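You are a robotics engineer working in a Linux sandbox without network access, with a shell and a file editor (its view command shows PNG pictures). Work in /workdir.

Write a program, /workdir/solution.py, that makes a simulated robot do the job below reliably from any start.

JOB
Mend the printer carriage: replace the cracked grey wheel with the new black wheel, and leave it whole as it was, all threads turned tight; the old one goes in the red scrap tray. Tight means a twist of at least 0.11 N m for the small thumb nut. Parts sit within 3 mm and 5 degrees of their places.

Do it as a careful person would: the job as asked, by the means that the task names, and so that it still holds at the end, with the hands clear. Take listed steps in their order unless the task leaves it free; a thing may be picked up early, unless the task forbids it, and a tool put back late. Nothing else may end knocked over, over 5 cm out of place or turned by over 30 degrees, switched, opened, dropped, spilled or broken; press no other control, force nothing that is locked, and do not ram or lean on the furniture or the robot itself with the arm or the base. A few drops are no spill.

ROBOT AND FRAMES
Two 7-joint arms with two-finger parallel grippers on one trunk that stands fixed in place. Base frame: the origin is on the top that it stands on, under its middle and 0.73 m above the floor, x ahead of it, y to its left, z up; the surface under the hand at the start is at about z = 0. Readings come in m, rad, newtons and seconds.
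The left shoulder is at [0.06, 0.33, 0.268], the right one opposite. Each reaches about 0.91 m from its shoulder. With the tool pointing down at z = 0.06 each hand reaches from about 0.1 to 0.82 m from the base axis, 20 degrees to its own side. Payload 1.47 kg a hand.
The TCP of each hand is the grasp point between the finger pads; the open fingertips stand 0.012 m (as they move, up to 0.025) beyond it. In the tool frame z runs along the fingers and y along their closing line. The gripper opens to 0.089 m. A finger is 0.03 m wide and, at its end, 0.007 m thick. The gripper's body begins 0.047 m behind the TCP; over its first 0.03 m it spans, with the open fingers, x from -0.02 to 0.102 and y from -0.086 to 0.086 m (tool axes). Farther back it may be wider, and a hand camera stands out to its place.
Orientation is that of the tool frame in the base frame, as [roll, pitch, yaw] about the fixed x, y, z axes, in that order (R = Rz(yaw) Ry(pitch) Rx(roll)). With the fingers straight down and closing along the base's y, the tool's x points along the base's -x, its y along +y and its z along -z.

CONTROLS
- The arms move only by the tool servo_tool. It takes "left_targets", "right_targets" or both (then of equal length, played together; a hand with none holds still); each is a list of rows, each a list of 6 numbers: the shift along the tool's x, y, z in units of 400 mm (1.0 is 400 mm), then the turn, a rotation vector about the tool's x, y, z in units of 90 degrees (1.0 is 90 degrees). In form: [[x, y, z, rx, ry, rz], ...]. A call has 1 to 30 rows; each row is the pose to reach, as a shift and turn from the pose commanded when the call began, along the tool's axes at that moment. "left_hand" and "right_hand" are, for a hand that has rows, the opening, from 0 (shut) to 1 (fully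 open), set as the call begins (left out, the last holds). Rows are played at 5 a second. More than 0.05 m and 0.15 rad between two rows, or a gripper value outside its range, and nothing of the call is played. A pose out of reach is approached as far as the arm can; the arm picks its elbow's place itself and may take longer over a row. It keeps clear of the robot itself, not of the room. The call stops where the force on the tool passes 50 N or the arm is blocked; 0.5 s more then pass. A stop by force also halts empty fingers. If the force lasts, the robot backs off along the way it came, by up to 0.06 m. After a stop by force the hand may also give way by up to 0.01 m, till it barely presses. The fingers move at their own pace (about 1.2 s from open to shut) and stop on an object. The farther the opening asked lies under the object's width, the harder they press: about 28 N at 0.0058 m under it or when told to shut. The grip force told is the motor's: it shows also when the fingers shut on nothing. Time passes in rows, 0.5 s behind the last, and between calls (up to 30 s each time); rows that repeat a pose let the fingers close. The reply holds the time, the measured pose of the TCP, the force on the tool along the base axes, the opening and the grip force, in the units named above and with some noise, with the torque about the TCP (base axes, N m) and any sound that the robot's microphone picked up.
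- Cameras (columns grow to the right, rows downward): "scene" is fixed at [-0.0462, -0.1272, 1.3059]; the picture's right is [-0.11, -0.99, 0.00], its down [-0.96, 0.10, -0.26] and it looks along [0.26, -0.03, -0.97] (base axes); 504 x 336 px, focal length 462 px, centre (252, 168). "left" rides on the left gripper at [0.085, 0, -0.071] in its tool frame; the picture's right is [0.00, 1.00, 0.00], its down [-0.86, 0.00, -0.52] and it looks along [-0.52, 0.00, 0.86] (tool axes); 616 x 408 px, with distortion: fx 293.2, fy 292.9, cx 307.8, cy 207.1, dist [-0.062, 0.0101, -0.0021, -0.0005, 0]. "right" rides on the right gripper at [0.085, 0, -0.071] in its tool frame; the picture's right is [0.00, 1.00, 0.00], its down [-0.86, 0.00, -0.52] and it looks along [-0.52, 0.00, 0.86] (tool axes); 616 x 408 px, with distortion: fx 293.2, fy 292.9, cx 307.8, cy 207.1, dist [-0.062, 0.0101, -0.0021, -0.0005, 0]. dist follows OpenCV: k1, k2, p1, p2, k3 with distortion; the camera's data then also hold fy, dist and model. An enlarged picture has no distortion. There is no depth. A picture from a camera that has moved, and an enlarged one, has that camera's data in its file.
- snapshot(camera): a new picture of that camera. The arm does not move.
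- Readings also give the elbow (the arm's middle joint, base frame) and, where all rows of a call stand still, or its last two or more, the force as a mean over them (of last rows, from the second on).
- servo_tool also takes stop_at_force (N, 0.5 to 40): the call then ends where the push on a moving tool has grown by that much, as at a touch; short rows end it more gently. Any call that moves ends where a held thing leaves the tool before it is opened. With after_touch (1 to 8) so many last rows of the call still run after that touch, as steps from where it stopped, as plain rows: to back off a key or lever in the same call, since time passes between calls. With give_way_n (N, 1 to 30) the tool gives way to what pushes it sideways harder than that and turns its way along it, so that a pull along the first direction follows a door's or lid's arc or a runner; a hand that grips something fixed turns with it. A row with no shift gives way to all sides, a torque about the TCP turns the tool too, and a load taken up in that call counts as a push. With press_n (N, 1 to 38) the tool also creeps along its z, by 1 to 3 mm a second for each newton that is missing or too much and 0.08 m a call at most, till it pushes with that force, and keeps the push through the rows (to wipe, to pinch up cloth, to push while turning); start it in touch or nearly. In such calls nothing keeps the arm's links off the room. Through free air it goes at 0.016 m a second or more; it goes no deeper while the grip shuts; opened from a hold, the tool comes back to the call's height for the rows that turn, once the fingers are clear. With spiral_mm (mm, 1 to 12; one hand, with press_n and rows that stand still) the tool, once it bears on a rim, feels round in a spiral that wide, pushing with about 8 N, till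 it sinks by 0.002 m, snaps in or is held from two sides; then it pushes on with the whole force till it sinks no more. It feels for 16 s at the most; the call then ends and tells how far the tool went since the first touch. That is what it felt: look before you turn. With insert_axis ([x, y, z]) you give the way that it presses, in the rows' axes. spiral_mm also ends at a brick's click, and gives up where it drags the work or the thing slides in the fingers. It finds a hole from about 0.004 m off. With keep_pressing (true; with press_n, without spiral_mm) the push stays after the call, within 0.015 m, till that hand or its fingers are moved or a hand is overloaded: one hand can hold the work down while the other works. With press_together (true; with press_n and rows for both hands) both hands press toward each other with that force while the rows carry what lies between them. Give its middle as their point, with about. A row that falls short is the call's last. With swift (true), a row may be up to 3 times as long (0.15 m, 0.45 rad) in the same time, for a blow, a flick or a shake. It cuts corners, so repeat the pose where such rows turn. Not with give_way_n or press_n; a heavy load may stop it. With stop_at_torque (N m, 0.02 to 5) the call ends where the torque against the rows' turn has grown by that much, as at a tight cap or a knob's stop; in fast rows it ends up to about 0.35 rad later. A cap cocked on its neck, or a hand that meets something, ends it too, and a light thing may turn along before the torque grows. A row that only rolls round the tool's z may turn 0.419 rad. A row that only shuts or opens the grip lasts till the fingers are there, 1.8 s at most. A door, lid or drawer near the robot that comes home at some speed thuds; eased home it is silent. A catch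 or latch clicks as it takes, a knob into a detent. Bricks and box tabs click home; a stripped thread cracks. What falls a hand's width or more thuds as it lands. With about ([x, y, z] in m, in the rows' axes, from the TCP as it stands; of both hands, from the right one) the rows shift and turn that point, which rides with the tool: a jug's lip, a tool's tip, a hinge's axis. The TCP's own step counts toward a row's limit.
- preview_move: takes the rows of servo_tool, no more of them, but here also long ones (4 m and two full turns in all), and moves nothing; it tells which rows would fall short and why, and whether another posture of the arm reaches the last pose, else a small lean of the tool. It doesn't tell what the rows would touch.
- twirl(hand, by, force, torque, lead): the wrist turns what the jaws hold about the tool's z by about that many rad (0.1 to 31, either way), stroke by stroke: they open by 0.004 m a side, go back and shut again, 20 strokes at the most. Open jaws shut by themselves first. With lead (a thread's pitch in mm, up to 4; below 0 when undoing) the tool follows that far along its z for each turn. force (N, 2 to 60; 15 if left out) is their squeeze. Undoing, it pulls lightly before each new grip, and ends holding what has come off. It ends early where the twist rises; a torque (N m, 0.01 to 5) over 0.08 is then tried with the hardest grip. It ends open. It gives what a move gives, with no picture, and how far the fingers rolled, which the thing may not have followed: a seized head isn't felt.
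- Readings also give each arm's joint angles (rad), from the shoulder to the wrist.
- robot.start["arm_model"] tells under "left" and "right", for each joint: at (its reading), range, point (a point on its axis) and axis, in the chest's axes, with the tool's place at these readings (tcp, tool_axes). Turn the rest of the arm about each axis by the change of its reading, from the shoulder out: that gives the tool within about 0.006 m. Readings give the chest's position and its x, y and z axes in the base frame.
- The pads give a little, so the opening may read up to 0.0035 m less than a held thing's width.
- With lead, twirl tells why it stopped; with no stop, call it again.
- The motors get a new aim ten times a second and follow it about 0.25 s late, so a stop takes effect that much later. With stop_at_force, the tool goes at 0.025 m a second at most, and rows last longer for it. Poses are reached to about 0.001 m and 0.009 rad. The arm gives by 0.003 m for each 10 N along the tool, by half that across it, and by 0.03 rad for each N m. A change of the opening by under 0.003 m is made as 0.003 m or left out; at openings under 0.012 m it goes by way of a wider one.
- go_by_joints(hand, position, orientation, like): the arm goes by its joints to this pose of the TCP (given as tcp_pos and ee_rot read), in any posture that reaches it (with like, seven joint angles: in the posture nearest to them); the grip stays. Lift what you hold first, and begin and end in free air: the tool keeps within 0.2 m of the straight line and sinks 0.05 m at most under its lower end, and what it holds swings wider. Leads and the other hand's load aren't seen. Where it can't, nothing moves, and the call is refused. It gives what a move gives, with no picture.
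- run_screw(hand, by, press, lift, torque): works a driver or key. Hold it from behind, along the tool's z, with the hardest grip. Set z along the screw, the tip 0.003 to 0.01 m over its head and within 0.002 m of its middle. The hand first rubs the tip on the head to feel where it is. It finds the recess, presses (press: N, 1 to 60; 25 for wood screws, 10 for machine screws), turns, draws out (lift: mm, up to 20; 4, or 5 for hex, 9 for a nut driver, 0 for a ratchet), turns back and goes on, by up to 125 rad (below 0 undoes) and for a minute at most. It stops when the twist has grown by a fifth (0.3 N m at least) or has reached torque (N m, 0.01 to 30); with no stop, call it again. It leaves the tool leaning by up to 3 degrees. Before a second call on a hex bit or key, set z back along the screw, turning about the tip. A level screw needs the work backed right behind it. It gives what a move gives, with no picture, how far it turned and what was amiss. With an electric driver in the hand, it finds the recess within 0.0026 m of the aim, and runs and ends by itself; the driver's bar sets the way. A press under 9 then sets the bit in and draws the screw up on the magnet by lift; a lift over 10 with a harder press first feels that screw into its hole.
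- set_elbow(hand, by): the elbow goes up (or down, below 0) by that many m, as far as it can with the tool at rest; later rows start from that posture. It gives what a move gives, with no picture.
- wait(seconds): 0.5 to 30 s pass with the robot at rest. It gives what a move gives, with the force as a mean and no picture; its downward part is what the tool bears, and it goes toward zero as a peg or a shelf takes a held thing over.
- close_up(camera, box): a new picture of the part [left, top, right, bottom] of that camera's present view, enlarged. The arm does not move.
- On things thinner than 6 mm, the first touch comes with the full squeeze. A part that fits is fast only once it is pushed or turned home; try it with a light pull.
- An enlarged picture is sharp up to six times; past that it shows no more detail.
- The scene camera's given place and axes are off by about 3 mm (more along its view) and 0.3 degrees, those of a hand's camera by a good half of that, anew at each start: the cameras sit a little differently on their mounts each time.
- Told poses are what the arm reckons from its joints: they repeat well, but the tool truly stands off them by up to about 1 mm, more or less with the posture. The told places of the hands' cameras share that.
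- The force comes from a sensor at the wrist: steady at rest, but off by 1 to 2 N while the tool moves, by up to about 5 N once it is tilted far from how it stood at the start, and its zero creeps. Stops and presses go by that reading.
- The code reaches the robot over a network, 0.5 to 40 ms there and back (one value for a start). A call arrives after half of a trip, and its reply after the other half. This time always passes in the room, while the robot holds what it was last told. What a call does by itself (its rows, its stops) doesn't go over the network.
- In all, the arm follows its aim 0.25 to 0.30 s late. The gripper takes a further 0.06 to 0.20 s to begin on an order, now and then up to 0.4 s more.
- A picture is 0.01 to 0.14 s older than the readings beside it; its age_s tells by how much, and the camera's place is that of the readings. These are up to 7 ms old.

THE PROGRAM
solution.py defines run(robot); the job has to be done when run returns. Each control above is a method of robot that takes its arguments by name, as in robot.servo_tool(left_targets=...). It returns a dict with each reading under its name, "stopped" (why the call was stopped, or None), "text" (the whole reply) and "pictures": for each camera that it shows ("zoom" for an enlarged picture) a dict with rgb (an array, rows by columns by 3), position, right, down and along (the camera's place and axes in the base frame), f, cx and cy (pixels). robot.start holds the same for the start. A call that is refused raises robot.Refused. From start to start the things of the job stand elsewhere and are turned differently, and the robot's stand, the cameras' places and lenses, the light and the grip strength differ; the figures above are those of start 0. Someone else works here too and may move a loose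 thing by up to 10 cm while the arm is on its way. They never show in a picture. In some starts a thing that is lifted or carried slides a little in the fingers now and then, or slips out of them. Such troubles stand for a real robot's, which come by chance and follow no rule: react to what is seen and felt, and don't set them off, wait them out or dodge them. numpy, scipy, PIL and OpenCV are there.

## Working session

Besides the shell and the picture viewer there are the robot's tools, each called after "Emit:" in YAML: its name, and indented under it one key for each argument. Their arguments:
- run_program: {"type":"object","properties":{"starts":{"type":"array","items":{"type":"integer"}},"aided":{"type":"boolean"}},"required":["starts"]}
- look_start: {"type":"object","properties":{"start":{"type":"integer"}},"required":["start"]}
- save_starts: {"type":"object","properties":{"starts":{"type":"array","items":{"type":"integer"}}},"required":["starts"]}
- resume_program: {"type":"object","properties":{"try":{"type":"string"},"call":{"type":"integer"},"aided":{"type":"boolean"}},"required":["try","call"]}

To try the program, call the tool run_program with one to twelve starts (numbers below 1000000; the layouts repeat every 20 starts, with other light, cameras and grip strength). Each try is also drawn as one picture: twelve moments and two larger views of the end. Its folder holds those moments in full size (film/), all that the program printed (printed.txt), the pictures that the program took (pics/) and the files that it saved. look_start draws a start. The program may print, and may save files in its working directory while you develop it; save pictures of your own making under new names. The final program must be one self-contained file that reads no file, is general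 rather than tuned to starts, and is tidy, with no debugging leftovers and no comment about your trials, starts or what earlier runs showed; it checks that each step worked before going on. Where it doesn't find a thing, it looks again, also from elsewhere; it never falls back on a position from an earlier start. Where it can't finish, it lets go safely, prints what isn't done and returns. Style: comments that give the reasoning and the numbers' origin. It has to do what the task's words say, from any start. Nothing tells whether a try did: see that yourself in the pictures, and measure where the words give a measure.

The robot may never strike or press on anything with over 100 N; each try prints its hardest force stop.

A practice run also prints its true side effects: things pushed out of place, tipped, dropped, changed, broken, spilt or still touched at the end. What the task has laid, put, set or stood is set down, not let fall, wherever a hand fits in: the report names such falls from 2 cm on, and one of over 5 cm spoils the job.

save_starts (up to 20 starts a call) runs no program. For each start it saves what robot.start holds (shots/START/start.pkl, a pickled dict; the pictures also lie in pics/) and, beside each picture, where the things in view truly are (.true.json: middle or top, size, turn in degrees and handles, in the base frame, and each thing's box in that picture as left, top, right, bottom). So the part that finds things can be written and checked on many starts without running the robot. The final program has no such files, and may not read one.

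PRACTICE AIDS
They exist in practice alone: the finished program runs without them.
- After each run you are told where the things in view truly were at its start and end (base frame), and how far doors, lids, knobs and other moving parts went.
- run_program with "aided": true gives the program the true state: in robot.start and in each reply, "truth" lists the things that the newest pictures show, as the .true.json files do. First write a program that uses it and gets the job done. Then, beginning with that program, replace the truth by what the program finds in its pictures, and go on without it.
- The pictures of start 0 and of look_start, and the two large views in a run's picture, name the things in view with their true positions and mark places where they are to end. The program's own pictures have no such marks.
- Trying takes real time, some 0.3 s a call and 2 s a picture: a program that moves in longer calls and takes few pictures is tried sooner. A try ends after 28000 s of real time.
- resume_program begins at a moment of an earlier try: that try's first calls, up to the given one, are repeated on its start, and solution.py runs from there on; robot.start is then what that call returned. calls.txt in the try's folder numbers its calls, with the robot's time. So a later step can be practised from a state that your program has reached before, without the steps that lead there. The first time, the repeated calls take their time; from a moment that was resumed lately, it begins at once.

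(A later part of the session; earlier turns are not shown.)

```bash
cd /workdir; cat dev/lib.py dev/t2.py dev/t3.py dev/truthroom.py dev/e20.py dev/xlib.py dev/mont.py; ls runs runs/013* | head -60
```

```text
import sys,glob,os,json,pickle,time; sys.path.insert(0,'/workdir/dev')
from cam import load
from PIL import Image
for f in sorted(glob.glob('/workdir/src/[a-m]_*.py')): exec(compile(open(f).read(),f,'exec'))
RUNS={int(d.split('start')[1]):d for d in glob.glob('/workdir/runs/01[34]_start*')}
def pics(k,pat='*'): return [f for f in sorted(glob.glob(RUNS[k]+f'/pics/{pat}.png')) if not os.path.basename(f).startswith('000')]
def things(k): return json.load(open(f'/workdir/shots/{k}/pics/000_scene.true.json'))['things']
def start(k): return pickle.load(open(f'/workdir/shots/{k}/start.pkl','rb'))
def grid(ims,cols,path='/tmp/m.png'):
    h=max(i.shape[0] for i in ims); w=max(i.shape[1] for i in ims); M=np.zeros((h*((len(ims)+cols-1)//cols),w*cols,3),np.uint8)
    for k,i in enumerate(ims): M[k//cols*h:k//cols*h+i.shape[0],k%cols*w:k%cols*w+i.shape[1]]=i if i.ndim==3 else i[...,None]
    Image.fromarray(M).save(path)
def hview(f,opening=0.089):
    p=load(f); A=np.array([p['right'],p['down'],p['along']])
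    if 'zoom' in f:
        g=sorted(x for x in glob.glob(os.path.dirname(f)+'/*.png') if x<f and 'zoom' not in x)[-1]; q=load(g); A=np.array([q['right'],q['down'],q['along']])
    c,s=np.cos(np.radians(31.3)),np.sin(np.radians(31.3))
    F=A.T@np.array([[0,1,0],[-c,0,-s],[-s,0,c]]); U,_,V=np.linalg.svd(F); F=U@V
    return View(p,p['position']-F@[0.085,0,-0.071],F,hand_shape(opening)[0][:6])
def sweeps(k): return [[hview(f) for f in pics(k,'*_'+h)[:6]] for h in ('left','right')]
exec(open('/workdir/dev/lib.py').read()); exec(open('/workdir/dev/truthroom.py').read())
for k in map(int,sys.argv[1:]):
    s=start(k); A=[SimpleNamespace(name=h,kinematics=Kinematics(s,h)) for h in ('left','right')]; room,car=truth_room(things(k)); t=time.time()
    P=plan_holds(room,A[0],A[1],car)+plan_holds(room,A[1],A[0],car); best={}
    for p in P: best.setdefault((p.holder.name[0],p.side),p)
    print(k,round(time.time()-t,1),len(P),[(*key,int(np.degrees(p.slope)+.5),round(float(p.gap)*1000),round(float(p.merit)*1000)) for key,p in best.items()])
exec(open('/workdir/dev/lib.py').read()); exec(open('/workdir/dev/truthroom.py').read())
out=[]
for k in map(int,sys.argv[2:]):
    S=sweeps(k); V=S[0]+S[1]; room,car=truth_room(things(k)); t=time.time(); line=f'{k}'; feet=np.array([[0.06,0.33],[0.06,-0.33]]); P=raised_points(S,feet); Bd=leaning_boards(P); line+=f' {len(P)} {len(Bd)}'
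    for kind,name in (('carriage','carriage'),('tray','tray'),('black wheel','new wheel')):
        L=likely_places(kind,V,Bd); th=room.things[name]
        d=(L[0][1][:2]-th[0])*1000; da=np.degrees(wrap((L[0][1][2]-th[1])*(2 if kind=='tray' else 1)))/(2 if kind=='tray' else 1)
        line+=f' | {kind[:5]} {d.round()} {da:.0f} '+str([round(float(x[0]),2) for x in L[:3]])
    H=height_map(V,P,Bd,feet,room.things)
    print(line,round(time.time()-t,1))
    im=cv2.applyColorMap((H/0.3*255).astype(np.uint8),cv2.COLORMAP_TURBO)[...,::-1].copy(); im=cv2.resize(im,None,fx=3.5,fy=3.5,interpolation=cv2.INTER_NEAREST)
    m=cv2.resize((room.heights>0).astype(np.uint8),None,fx=3.5,fy=3.5,interpolation=cv2.INTER_NEAREST)
    cv2.drawContours(im,cv2.findContours(m,cv2.RETR_LIST,cv2.CHAIN_APPROX_NONE)[0],-1,(255,255,255),1)
    im=im[::-1,::-1].copy(); cv2.putText(im,str(k),(200,290),0,0.7,(255,255,255),2); out.append(im)
grid(out,4,sys.argv[1])
def truth_room(T):
    H=np.zeros(MAP_SHAPE[:2]); G=np.stack(np.meshgrid(*[MAP_LOW[i]+(np.arange(MAP_SHAPE[i])+0.5)*MAP_CELL for i in (0,1)],indexing='ij'),-1)
    for t in T:
        if 'centre' not in t or 'size' not in t: continue
        L=(G-t['centre'][:2])@rot_z(np.radians(t['yaw']))[:2,:2]; s=np.array(t['size'])
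        m=(np.abs(L)<s[:2]/2+0.007).all(-1)
        if t['name']=='leaflet': H=np.maximum(H,m*np.minimum(0.27,(L[...,1]+s[1]/2+0.012)*1.75))
        elif t['name'].startswith(('resin','corner')): H=np.maximum(H,m*0.075)
    room=Room(H)
    head=[t for t in T if t['name']=='print head'][0]; yaw=np.radians(head['yaw'])
    car=np.r_[placed(np.r_[head['centre'][:2],yaw],[0,-0.0107]),yaw]
    room.things['carriage']=(car[:2],yaw,(-0.04,-0.04,0),(0.04,0.054,0.096))
    tray=[t for t in T if t['name']=='red scrap tray' and 'top' in t][0]
    room.things['tray']=(np.array(tray['top'][:2]),np.radians(tray['yaw']),(-0.04,-0.05,0),(0.04,0.05,0.024))
    w=[t for t in T if t['name']=='black wheel' and t['centre'][2]<0.02][0]
    room.things['new wheel']=(np.array(w['centre'][:2]),0,(-0.012,-0.012,0),(0.012,0.012,0.01))
    return room,car
def run(robot):
    import time
    t0=time.time()
    b=B(robot); K={h:Kinematics(robot.start,h) for h in ('left','right')}
    T=robot.start['truth']
    def both(tg):
        n=max(len(b.rows(h,*tg[h])) for h in tg)
        return b.call('servo_tool',**{h+'_targets':b.rows(h,*tg[h],n=n) for h in tg})
    both({h:(at(pose(b.r,h)[0],0.36),pose(b.r,h)[1]) for h in K})
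    def goj(h,p,R,seed=None):
        q=K[h].inverse(p,R,seed)
        r=b.call('go_by_joints',hand=h,position=list(map(float,p)),orientation=eul(R),like=list(map(float,q)))
        print('goj',h,np.round(q,2),r[h+'_joint angles'],r['clock'],r['stopped'])
    RL,RR=tool_frame(np.pi/2),tool_frame(-np.pi/2)
    order=['left','right'] if pose(b.r,'left')[0][1]>0.3 else ['right','left']
    if pose(b.r,'right')[0][1]>-0.1: order=['right','left']
    for h in order:
        goj(h,np.array([0.33,0.04 if h=='left' else -0.36,0.36]),RL if h=='left' else RR)
    for k in range(6):
        if k: both({'left':(np.array([0.33,0.04+0.064*k,0.36]),RL),'right':(np.array([0.33,-0.36+0.064*k,0.36]),RR)})
        for h in K: b.call('snapshot',camera=h)
    print(J(b,'left'),J(b,'right'),b.r['clock'],time.time()-t0)
    head=[t for t in T if t['name']=='print head'][0]
    wheel=[t for t in T if t['name']=='black wheel' and t['centre'][2]<0.02][0]
    c=np.array(head['centre']); h='right'
    if c[1]>0.05:
        h='left'; b.move('right',[0.33,-0.36,0.36],RR)
    def zoom(X,r):
        v=View(b.call('snapshot',camera=h)['pictures'][h]); u=v.project(X); d=np.linalg.norm(X-v.origin); s=r/d*293
        box=[u[0]-1.5*s,u[1]-s,u[0]+1.5*s,u[1]+s]
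        box=[int(np.clip(x,0,m)) for x,m in zip(box,(616,408,616,408))]
        b.call('close_up',camera=h,box=box)
    rad=np.arctan2(*(c[:2]-K[h].foot)[::-1])
    goj(h,at(c,0.30),tool_frame(rad-2.3))
    b.move(h,at(c,0.16),tool_frame(rad-2.3))
    for k in range(4):
        if k: roll(b,h,-1.53,4)
        zoom(at(c,0.08),0.045)
    roll(b,h,2.3,6)
    b.move(h,at(c,0.19),tool_frame(rad)); w=np.array(wheel['centre'])
    rad=np.arctan2(*(w[:2]-K[h].foot)[::-1])
    b.move(h,at(w,0.19),tool_frame(rad+(1.5 if w[0]>0.3 else 0)))
    zoom(w,0.03)
    print(b.r['clock'],time.time()-t0)
import numpy as np, pickle, time
from scipy.spatial.transform import Rotation as Rot
def pose(r,h):
    return np.array(r[h+'_tcp_pos'],float), Rot.from_euler('xyz',r[h+'_ee_rot']).as_matrix()
def down(yaw,tilt=0.0):
    # yaw: direction of tool x (camera side) in base; tilt>0: tool z leans toward tool x
    R=Rot.from_euler('z',yaw).as_matrix()@np.diag([1.,-1.,-1.])
    return R@Rot.from_euler('y',tilt).as_matrix()
class B:
    def __init__(s,robot):
        s.robot=robot; s.r=robot.start; s.n=0
    def call(s,name,**k):
        t=time.time()
        r=getattr(s.robot,name)(**k); s.n+=1
        if 'left_tcp_pos' in r or 'right_tcp_pos' in r: s.r={**s.r,**r}
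        s.last=r
        s.dt=time.time()-t
        return r
    def rows(s,h,p,R,step=0.04,astep=0.14,n=None):
        p0,R0=pose(s.r,h)
        d=R0.T@(np.array(p)-p0); w=Rot.from_matrix(R0.T@R).as_rotvec()
        n=n or max(1,int(np.ceil(max(np.linalg.norm(d)/step,np.linalg.norm(w)/astep))))
        return [list(map(float,np.r_[d/0.4,w/(np.pi/2)]*(i+1)/n)) for i in range(n)]
    def move(s,h,p,R,grip=None,step=0.04,astep=0.14,**k):
        while True:
            rows=s.rows(h,p,R,step,astep)
            a={h+'_targets':rows[:30]}
            if grip is not None: a[h+'_hand']=grip
            r=s.call('servo_tool',**a,**k)
            if len(rows)<=30 or r['stopped']: return r
def truth(r,name):
    t=r['truth']
    if isinstance(t,dict): t=t['things']
    return [x for x in t if x['name']==name]
def brief(r,h):
    skip=('right' if h=='left' else 'left','chest')
    return ' | '.join(l for l in r['text'].split('\n') if not l.startswith(skip) and 'elbow' not in l)
def show(b,tag,names=('print head','small thumb nut','back plate'),cam='scene'):
    r=b.call('snapshot',camera=cam)
    print(tag,[(t['name'][-5:],t.get('centre'),t.get('yaw'),t.get('tilt')) for t in r['truth'] if t['name'] in names])
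    return r
def short(b,h):
    r=b.last
    ex=[l for l in r['text'].split('\n') if not l.startswith(('left_','right_','chest','clock')) and 'joints allow' not in l]
    return f"t={r['clock']} dt={b.dt:.1f} p={r[h+'_tcp_pos']} e={r[h+'_ee_rot']} F={r.get(h+'_mean force',r[h+'_wrist_force'])} T={r[h+'_torque']} w={r[h+'_width']} g={r[h+'_grasp_force']} {ex}"
def tr(b,names=('print head','small thumb nut')):
    return [(t['name'][-4:],t.get('centre'),t.get('yaw'),t.get('tilt')) for t in b.last['truth'] if t['name'] in names]
def roll(b,h,ang,n,dz=0,hold=0,**k):
    rows=[[0,0,dz/0.4*(i+1)/n,0,0,ang/(np.pi/2)*(i+1)/n] for i in range(n)]
    return b.call('servo_tool',**{h+'_targets':rows+[rows[-1]]*hold},**k)
def grip(b,h,w,n=1):
    return b.call('servo_tool',**{h+'_targets':[[0]*6]*n,h+'_hand':w/0.089})
def eul(R): return [float(x) for x in Rot.from_matrix(R).as_euler('xyz')]
def hold_R(d,phi,top):
    return down(d+np.pi,np.pi/2-phi) if top else down(d,-(np.pi/2-phi))
def J(b,h): return b.r[h+'_joint angles']
import sys
from PIL import Image, ImageDraw
out=sys.argv[1]; cols=int(sys.argv[2]); sc=float(sys.argv[3]); fs=sys.argv[4:]
ims=[Image.open(f).convert('RGB') for f in fs]
w=int(max(i.width for i in ims)*sc); h=int(max(i.height for i in ims)*sc)
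M=Image.new('RGB',(w*cols,h*((len(ims)+cols-1)//cols)))
for k,(i,f) in enumerate(zip(ims,fs)):
    i=i.resize((int(i.width*sc),int(i.height*sc)),Image.LANCZOS)
    ImageDraw.Draw(i).text((3,3),'/'.join(f.split('/')[-3:]),fill=(255,255,0))
    M.paste(i,((k%cols)*w,(k//cols)*h))
M.save(out)
runs:
002_start0
003_start0
004_start0
005_start0
006_start10
007_start0
008_start0
009_start0
010_start0
011_start0
012_start0
013_start0
013_start1
013_start2
013_start3
014_start10
014_start11
014_start12
014_start14
014_start16
014_start18
014_start19
014_start4
014_start6
014_start7
014_start8
014_start9

runs/013_start0:
calls.txt
film
film.png
pics
printed.txt
solution.py

runs/013_start1:
calls.txt
film
film.png
pics
printed.txt
solution.py

runs/013_start2:
calls.txt
film
film.png
pics
printed.txt
solution.py

runs/013_start3:
calls.txt
film
film.png
pics
printed.txt
solution.py
```

View /workdir/start0/pics/000_scene.png

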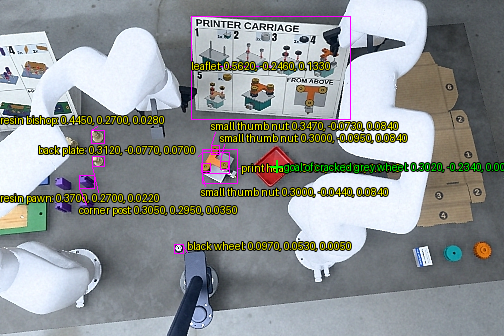

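```bash
cd /workdir; cat dev/e5.py dev/e6.py dev/e7.py dev/e8.py dev/e9.py dev/e10.py dev/e11.py; cat shots/0/pics/*scene.true.json | head -80
```

```text
def run(robot):
    b=B(robot)
    # side views of the left hand from the scene camera
    b.move('left',[0.33,0.0,0.20],down(np.pi),grip=0.03/0.089)
    b.call('close_up',camera='scene',box=[70,20,280,160])
    b.move('left',[0.33,0.0,0.20],down(np.pi/2))
    b.call('close_up',camera='scene',box=[70,20,280,160])
    b.move('left',[0.33,0.0,0.20],down(np.pi/2),grip=0.9)
    b.call('close_up',camera='scene',box=[70,20,280,160])
    b.call('close_up',camera='scene',box=[290,130,504,336])
    b.call('close_up',camera='scene',box=[210,160,300,230])
def run(robot):
    b=B(robot)
    up=0.10
    c=np.array([0.28,-0.06,up])
    for top,phi,zt,w,dd in ((True,25,0.027,0.058,90),(False,35,0.05,0.08,95)):
        d=np.radians(dd); u=np.array([np.cos(d),np.sin(d),0])
        R=hold_R(d,np.radians(phi),top)
        b.move('right',[0.3,-0.35,0.3],down(np.radians(-90)) if top else down(np.radians(-90))) if not top else None
        if top: b.call('go_by_joints',hand='right',position=[0.3,-0.35,0.33],orientation=eul(down(np.radians(-90)))); print(short(b,'right'),J(b,'right'))
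        try: b.call('go_by_joints',hand='left',position=list(c+[0,0,zt+0.05]),orientation=eul(R))
        except robot.Refused as e: print(e); continue
        b.move('left',c+[0,0,zt],R,grip=w/0.089); print(short(b,'left'),J(b,'left'))
        Rw=down(d+np.pi)
        b.move('right',c-0.13*u+[0,0,0.103],Rw,grip=0.03/0.089); print(short(b,'right'),J(b,'right'))
        for D in (0.11,0.09,0.075,0.06,0.045,0.03,0.015):
            sh=Rw.T@((0.13-D)*u)/0.4
            for sg in (-1,):
                rows=[list(map(float,np.r_[sh,0,0,sg*k*10/90])) for k in range(0,28)]
                r=b.call('preview_move',right_targets=rows); print(top,D,sg,r['text'])
        b.call('snapshot',camera='scene')
def run(robot):
    b=B(robot); W='right'; H='left'
    n=np.array([0.2997,-0.0953,0])
    b.move(H,[0.35,0.15,0.30],down(np.radians(180)))
    b.call('go_by_joints',hand=W,position=[0.3,-0.2,0.30],orientation=eul(down(np.radians(-60))),like=[0.5,-0.6,0,2.2,0,1.5,1.5])
    b.move(W,n+[0,0,0.15],down(np.radians(-70)),grip=0.036/0.089); print(short(b,W),J(b,W))
    b.move(W,n+[0,0,0.104],down(np.radians(-70))); print(short(b,W),J(b,W))
    grip(b,W,0.016); print(short(b,W),tr(b)[:2])
    roll(b,W,-np.radians(52),5); print(short(b,W),tr(b))
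    grip(b,W,0.03)
    t=truth(b.last,'print head')[0]; d=np.radians(t['yaw']+90); u=np.array([np.cos(d),np.sin(d),0])
    n=np.array(truth(b.last,'small thumb nut')[0]['centre']); n[2]=0
    phi=np.radians(25); R=hold_R(d,phi,True)
    p=n+0.056*u+[0,0,0.028]
    b.call('go_by_joints',hand=H,position=list(n+0.10*u+[0,0,0.16]),orientation=eul(R),like=[1.1,0.2,0,2.3,0,-0.5,0]); print(short(b,H),J(b,H))
    b.move(H,p-0.05*R[:,2],R); print(short(b,H),J(b,H))
    b.call('snapshot',camera=H)
    b.move(H,p,R,stop_at_force=5,step=0.005); print(short(b,H),J(b,H))
    grip(b,H,0.05); print(short(b,H),tr(b))
    b.call('snapshot',camera=H)
    b.call('snapshot',camera=W)
    print(short(b,W) if 0 else J(b,W))
    grip(b,W,0.016); print(short(b,W),tr(b)[:2])
    for i in range(5):
        roll(b,W,-0.1,1); print(short(b,W),tr(b)[:2])
    b.call('snapshot',camera='scene')
def run(robot):
    b=B(robot); W='right'; H='left'
    grip(b,W,0.03)
    roll(b,W,1.8,5); print(short(b,W),J(b,W))
    b.call('twirl',hand=W,by=-1.0,lead=-1.0,force=60,torque=0.5); print(short(b,W),J(b,W),tr(b)[:2])
    b.call('close_up',camera=W,box=[230,200,390,310])
    grip(b,W,0.0); print(short(b,W),tr(b)[:2])
    for i in range(3):
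        roll(b,W,-0.4,1); print(short(b,W),tr(b)[:2])
    b.call('close_up',camera=H,box=[230,0,390,110])
def run(robot):
    b=B(robot); W='right'; H='left'
    grip(b,W,0.028)
    roll(b,W,2.8,7); print(short(b,W),J(b,W))
    for k in range(12):
        grip(b,W,0.02); print('g',short(b,W),tr(b)[1:2])
        roll(b,W,-2.8,7,dz=-0.0005); print(short(b,W),J(b,W)[6],tr(b)[1:2])
        if k==1:
            roll(b,W,-2.8,14,dz=-0.0005); print('over',short(b,W),J(b,W),tr(b)[1:2])
        roll(b,W,0,1,dz=-0.001,hold=2); print('pull',short(b,W),tr(b)[1:2])
        z=truth(b.last,'small thumb nut')[0]['centre'][2]
        if z>0.097: break
        if b.last[W+'_mean force'][2]>-0.6 and k>1:
            roll(b,W,0,1,dz=-0.003,hold=2); print('pull2',short(b,W),tr(b)[1:2])
            if b.last[W+'_mean force'][2]>-0.6: break
            roll(b,W,0,1,dz=0.003)
        roll(b,W,0,1,dz=0.001,**{W+'_hand':0.028/0.089},hold=2)
        roll(b,W,5.6 if k==1 else 2.8,14 if k==1 else 7)
    b.call('close_up',camera=W,box=[230,200,390,310])
    b.call('close_up',camera=H,box=[230,0,390,110])
def stroke(b,h,ang,n,dz,w,pre,**k):
    rows=[[0]*6]*pre+[[0,0,dz/0.4*(i+1)/n,0,0,ang/(np.pi/2)*(i+1)/n] for i in range(n)]
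    return b.call('servo_tool',**{h+'_targets':rows,h+'_hand':w/0.089},**k)
def run(robot):
    b=B(robot); W='right'; H='left'
    roll(b,W,0,1,dz=-0.025); print(short(b,W),tr(b)[1:2])
    b.call('snapshot',camera=W)
    b.call('close_up',camera=W,box=[230,170,390,310])
    b.call('close_up',camera=H,box=[230,0,390,110])
    roll(b,W,-2.8,7); print(short(b,W),J(b,W))
    roll(b,W,0,3,dz=0.015); print(short(b,W),J(b,W))
    roll(b,W,0,8,dz=0.016,stop_at_force=2); print('down',short(b,W),tr(b)[1:2])
    for k in range(9):
        n=(14,10,8,7,14,14,14,14,14)[k]
        try: stroke(b,W,5.6,n,0.0007,0.02,3 if k else 0,swift=0<k<4,**({'stop_at_torque':0.06} if k>=4 else {}))
        except robot.Refused as e:
            print(e); stroke(b,W,5.6,14,0.0007,0.02,3); n=14
        print('in',n,short(b,W),J(b,W)[6],tr(b)[1:2])
        if b.last['stopped']: break
        stroke(b,W,-5.6,n,0,0.028,2,swift=n<14); print('back',short(b,W),J(b,W)[6],tr(b)[1:2])
    b.call('twirl',hand=W,by=2.0,lead=0.8,force=15,torque=0.16); print(short(b,W),J(b,W),tr(b)[1:2])
    b.call('close_up',camera=H,box=[230,0,390,110])
def run(robot):
    b=B(robot); W='right'; H='left'
    for t in (0.2,0.3,0.5):
        b.call('twirl',hand=W,by=0.6,lead=0.8,force=60,torque=t); print(t,short(b,W),J(b,W),tr(b)[1:2])
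{"time_s": 0.0, "things": [{"name": "print head", "centre": [0.306, -0.086, 0.044], "size": [0.08, 0.085, 0.088], "yaw": -32.0, "tilt": 0, "foot_top_z": [0.0, 0.088], "box": [202, 149, 237, 183]}, {"name": "black wheel", "centre": [0.097, 0.053, 0.005], "size": [0.024, 0.024, 0.01], "yaw": -124.0, "tilt": 0, "foot_top_z": [0.0, 0.01], "box": [174, 244, 183, 253]}, {"name": "black wheel", "centre": [0.3, -0.044, 0.059], "size": [0.024, 0.024, 0.01], "yaw": -32.0, "tilt": 0, "foot_top_z": [0.054, 0.064]}, {"name": "black wheel", "centre": [0.347, -0.073, 0.059], "size": [0.024, 0.024, 0.01], "yaw": -32.0, "tilt": 0, "foot_top_z": [0.054, 0.064]}, {"name": "back plate", "centre": [0.312, -0.077, 0.07], "size": [0.074, 0.06, 0.012], "yaw": -32.0, "tilt": 0, "foot_top_z": [0.064, 0.076], "box": [202, 152, 229, 173]}, {"name": "small thumb nut", "centre": [0.3, -0.095, 0.084], "size": [0.022, 0.022, 0.014], "yaw": -32.0, "tilt": 0, "foot_top_z": [0.077, 0.091], "box": [220, 161, 228, 169]}, {"name": "small thumb nut", "centre": [0.3, -0.044, 0.084], "size": [0.022, 0.022, 0.014], "yaw": -32.0, "tilt": 0, "foot_top_z": [0.077, 0.091], "box": [201, 163, 210, 171]}, {"name": "small thumb nut", "centre": [0.347, -0.073, 0.084], "size": [0.022, 0.022, 0.014], "yaw": -32.0, "tilt": 0, "foot_top_z": [0.077, 0.091], "box": [211, 145, 219, 154]}, {"name": "cracked grey wheel", "centre": [0.3, -0.095, 0.059], "size": [0.024, 0.024, 0.01], "yaw": -32.0, "tilt": 0, "foot_top_z": [0.054, 0.064]}, {"name": "red scrap tray", "top": [0.302, -0.234, 0.004], "size": [0.074, 0.094], "yaw": 37.0}, {"name": "leaflet", "centre": [0.562, -0.246, 0.133], "size": [0.42, 0.193, 0.265], "yaw": -100.0, "tilt": 0, "foot_top_z": [0.0, 0.265], "box": [191, 16, 350, 119]}, {"name": "brown flat box left lid wing",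 "centre": [0.506, -0.598, 0.002], "handles": [[0.517, -0.583, 0.002]], "moves": "turns", "axis": [1.0, 0.0, 0.0], "pivot": [0.502, -0.618, 0.002], "now": 0.0, "shut_open": [90.0, 0.0]}, {"name": "brown flat box left back ear", "centre": [0.395, -0.588, 0.002], "handles": [[0.417, -0.598, 0.002]], "moves": "turns", "axis": [0.0, -1.0, 0.0], "pivot": [0.366, -0.587, 0.002], "now": 0.0, "shut_open": [90.0, 0.0]}, {"name": "resin pawn", "centre": [0.37, 0.27, 0.022], "size": [0.026, 0.026, 0.045], "yaw": 180.0, "tilt": 0, "foot_top_z": [0.0, 0.045], "box": [92, 156, 104, 166]}, {"name": "resin bishop", "centre": [0.445, 0.27, 0.028], "size": [0.031, 0.031, 0.055], "yaw": 180.0, "tilt": 0, "foot_top_z": [0.0, 0.055], "box": [91, 130, 104, 143]}, {"name": "corner post", "centre": [0.305, 0.295, 0.035], "size": [0.02, 0.02, 0.069], "yaw": -90.0, "tilt": 0, "foot_top_z": [0.0, 0.069], "box": [79, 175, 94, 188]}]}
```

```bash
cd /workdir; ls runs/002_start0/pics runs/011_start0/pics runs/013_start0/pics pics | head -120
```

```text
pics:
m.png
scenes0.png
scenes1.png
scenes2.png
scenes3.png
scenes4.png

runs/002_start0/pics:
000_left.json
000_left.png
000_right.json
000_right.png
000_scene.json
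000_scene.png
003_left.json
003_left.png
004_zoom.json
004_zoom.png
006_left.json
006_left.png
010_left.json
010_left.png
015_left.json
015_left.png
019_scene.json
019_scene.png

runs/011_start0/pics:
119_zoom.json
119_zoom.png
121_right.json
121_right.png
122_zoom.json
122_zoom.png
123_zoom.json
123_zoom.png
151_zoom.json
151_zoom.png

runs/013_start0/pics:
000_left.json
000_left.png
000_right.json
000_right.png
000_scene.json
000_scene.png
005_left.json
005_left.png
006_right.json
006_right.png
008_left.json
008_left.png
009_right.json
009_right.png
011_left.json
011_left.png
012_right.json
012_right.png
014_left.json
014_left.png
015_right.json
015_right.png
017_left.json
017_left.png
018_right.json
018_right.png
021_left.json
021_left.png
022_right.json
022_right.png
025_right.json
025_right.png
026_zoom.json
026_zoom.png
028_right.json
028_right.png
029_zoom.json
029_zoom.png
032_right.json
032_right.png
033_zoom.json
033_zoom.png
035_right.json
035_right.png
036_zoom.json
036_zoom.png
041_right.json
041_right.png
042_zoom.json
042_zoom.png
```

```bash
cd /workdir; python dev/mont.py /tmp/m.png 3 0.85 runs/002_start0/pics/004_zoom.png runs/002_start0/pics/010_left.png runs/002_start0/pics/015_left.png runs/011_start0/pics/119_zoom.png runs/011_start0/pics/122_zoom.png runs/011_start0/pics/123_zoom.png runs/013_start0/pics/026_zoom.png runs/013_start0/pics/033_zoom.png runs/013_start0/pics/042_zoom.png
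```

```text
(no output)
```

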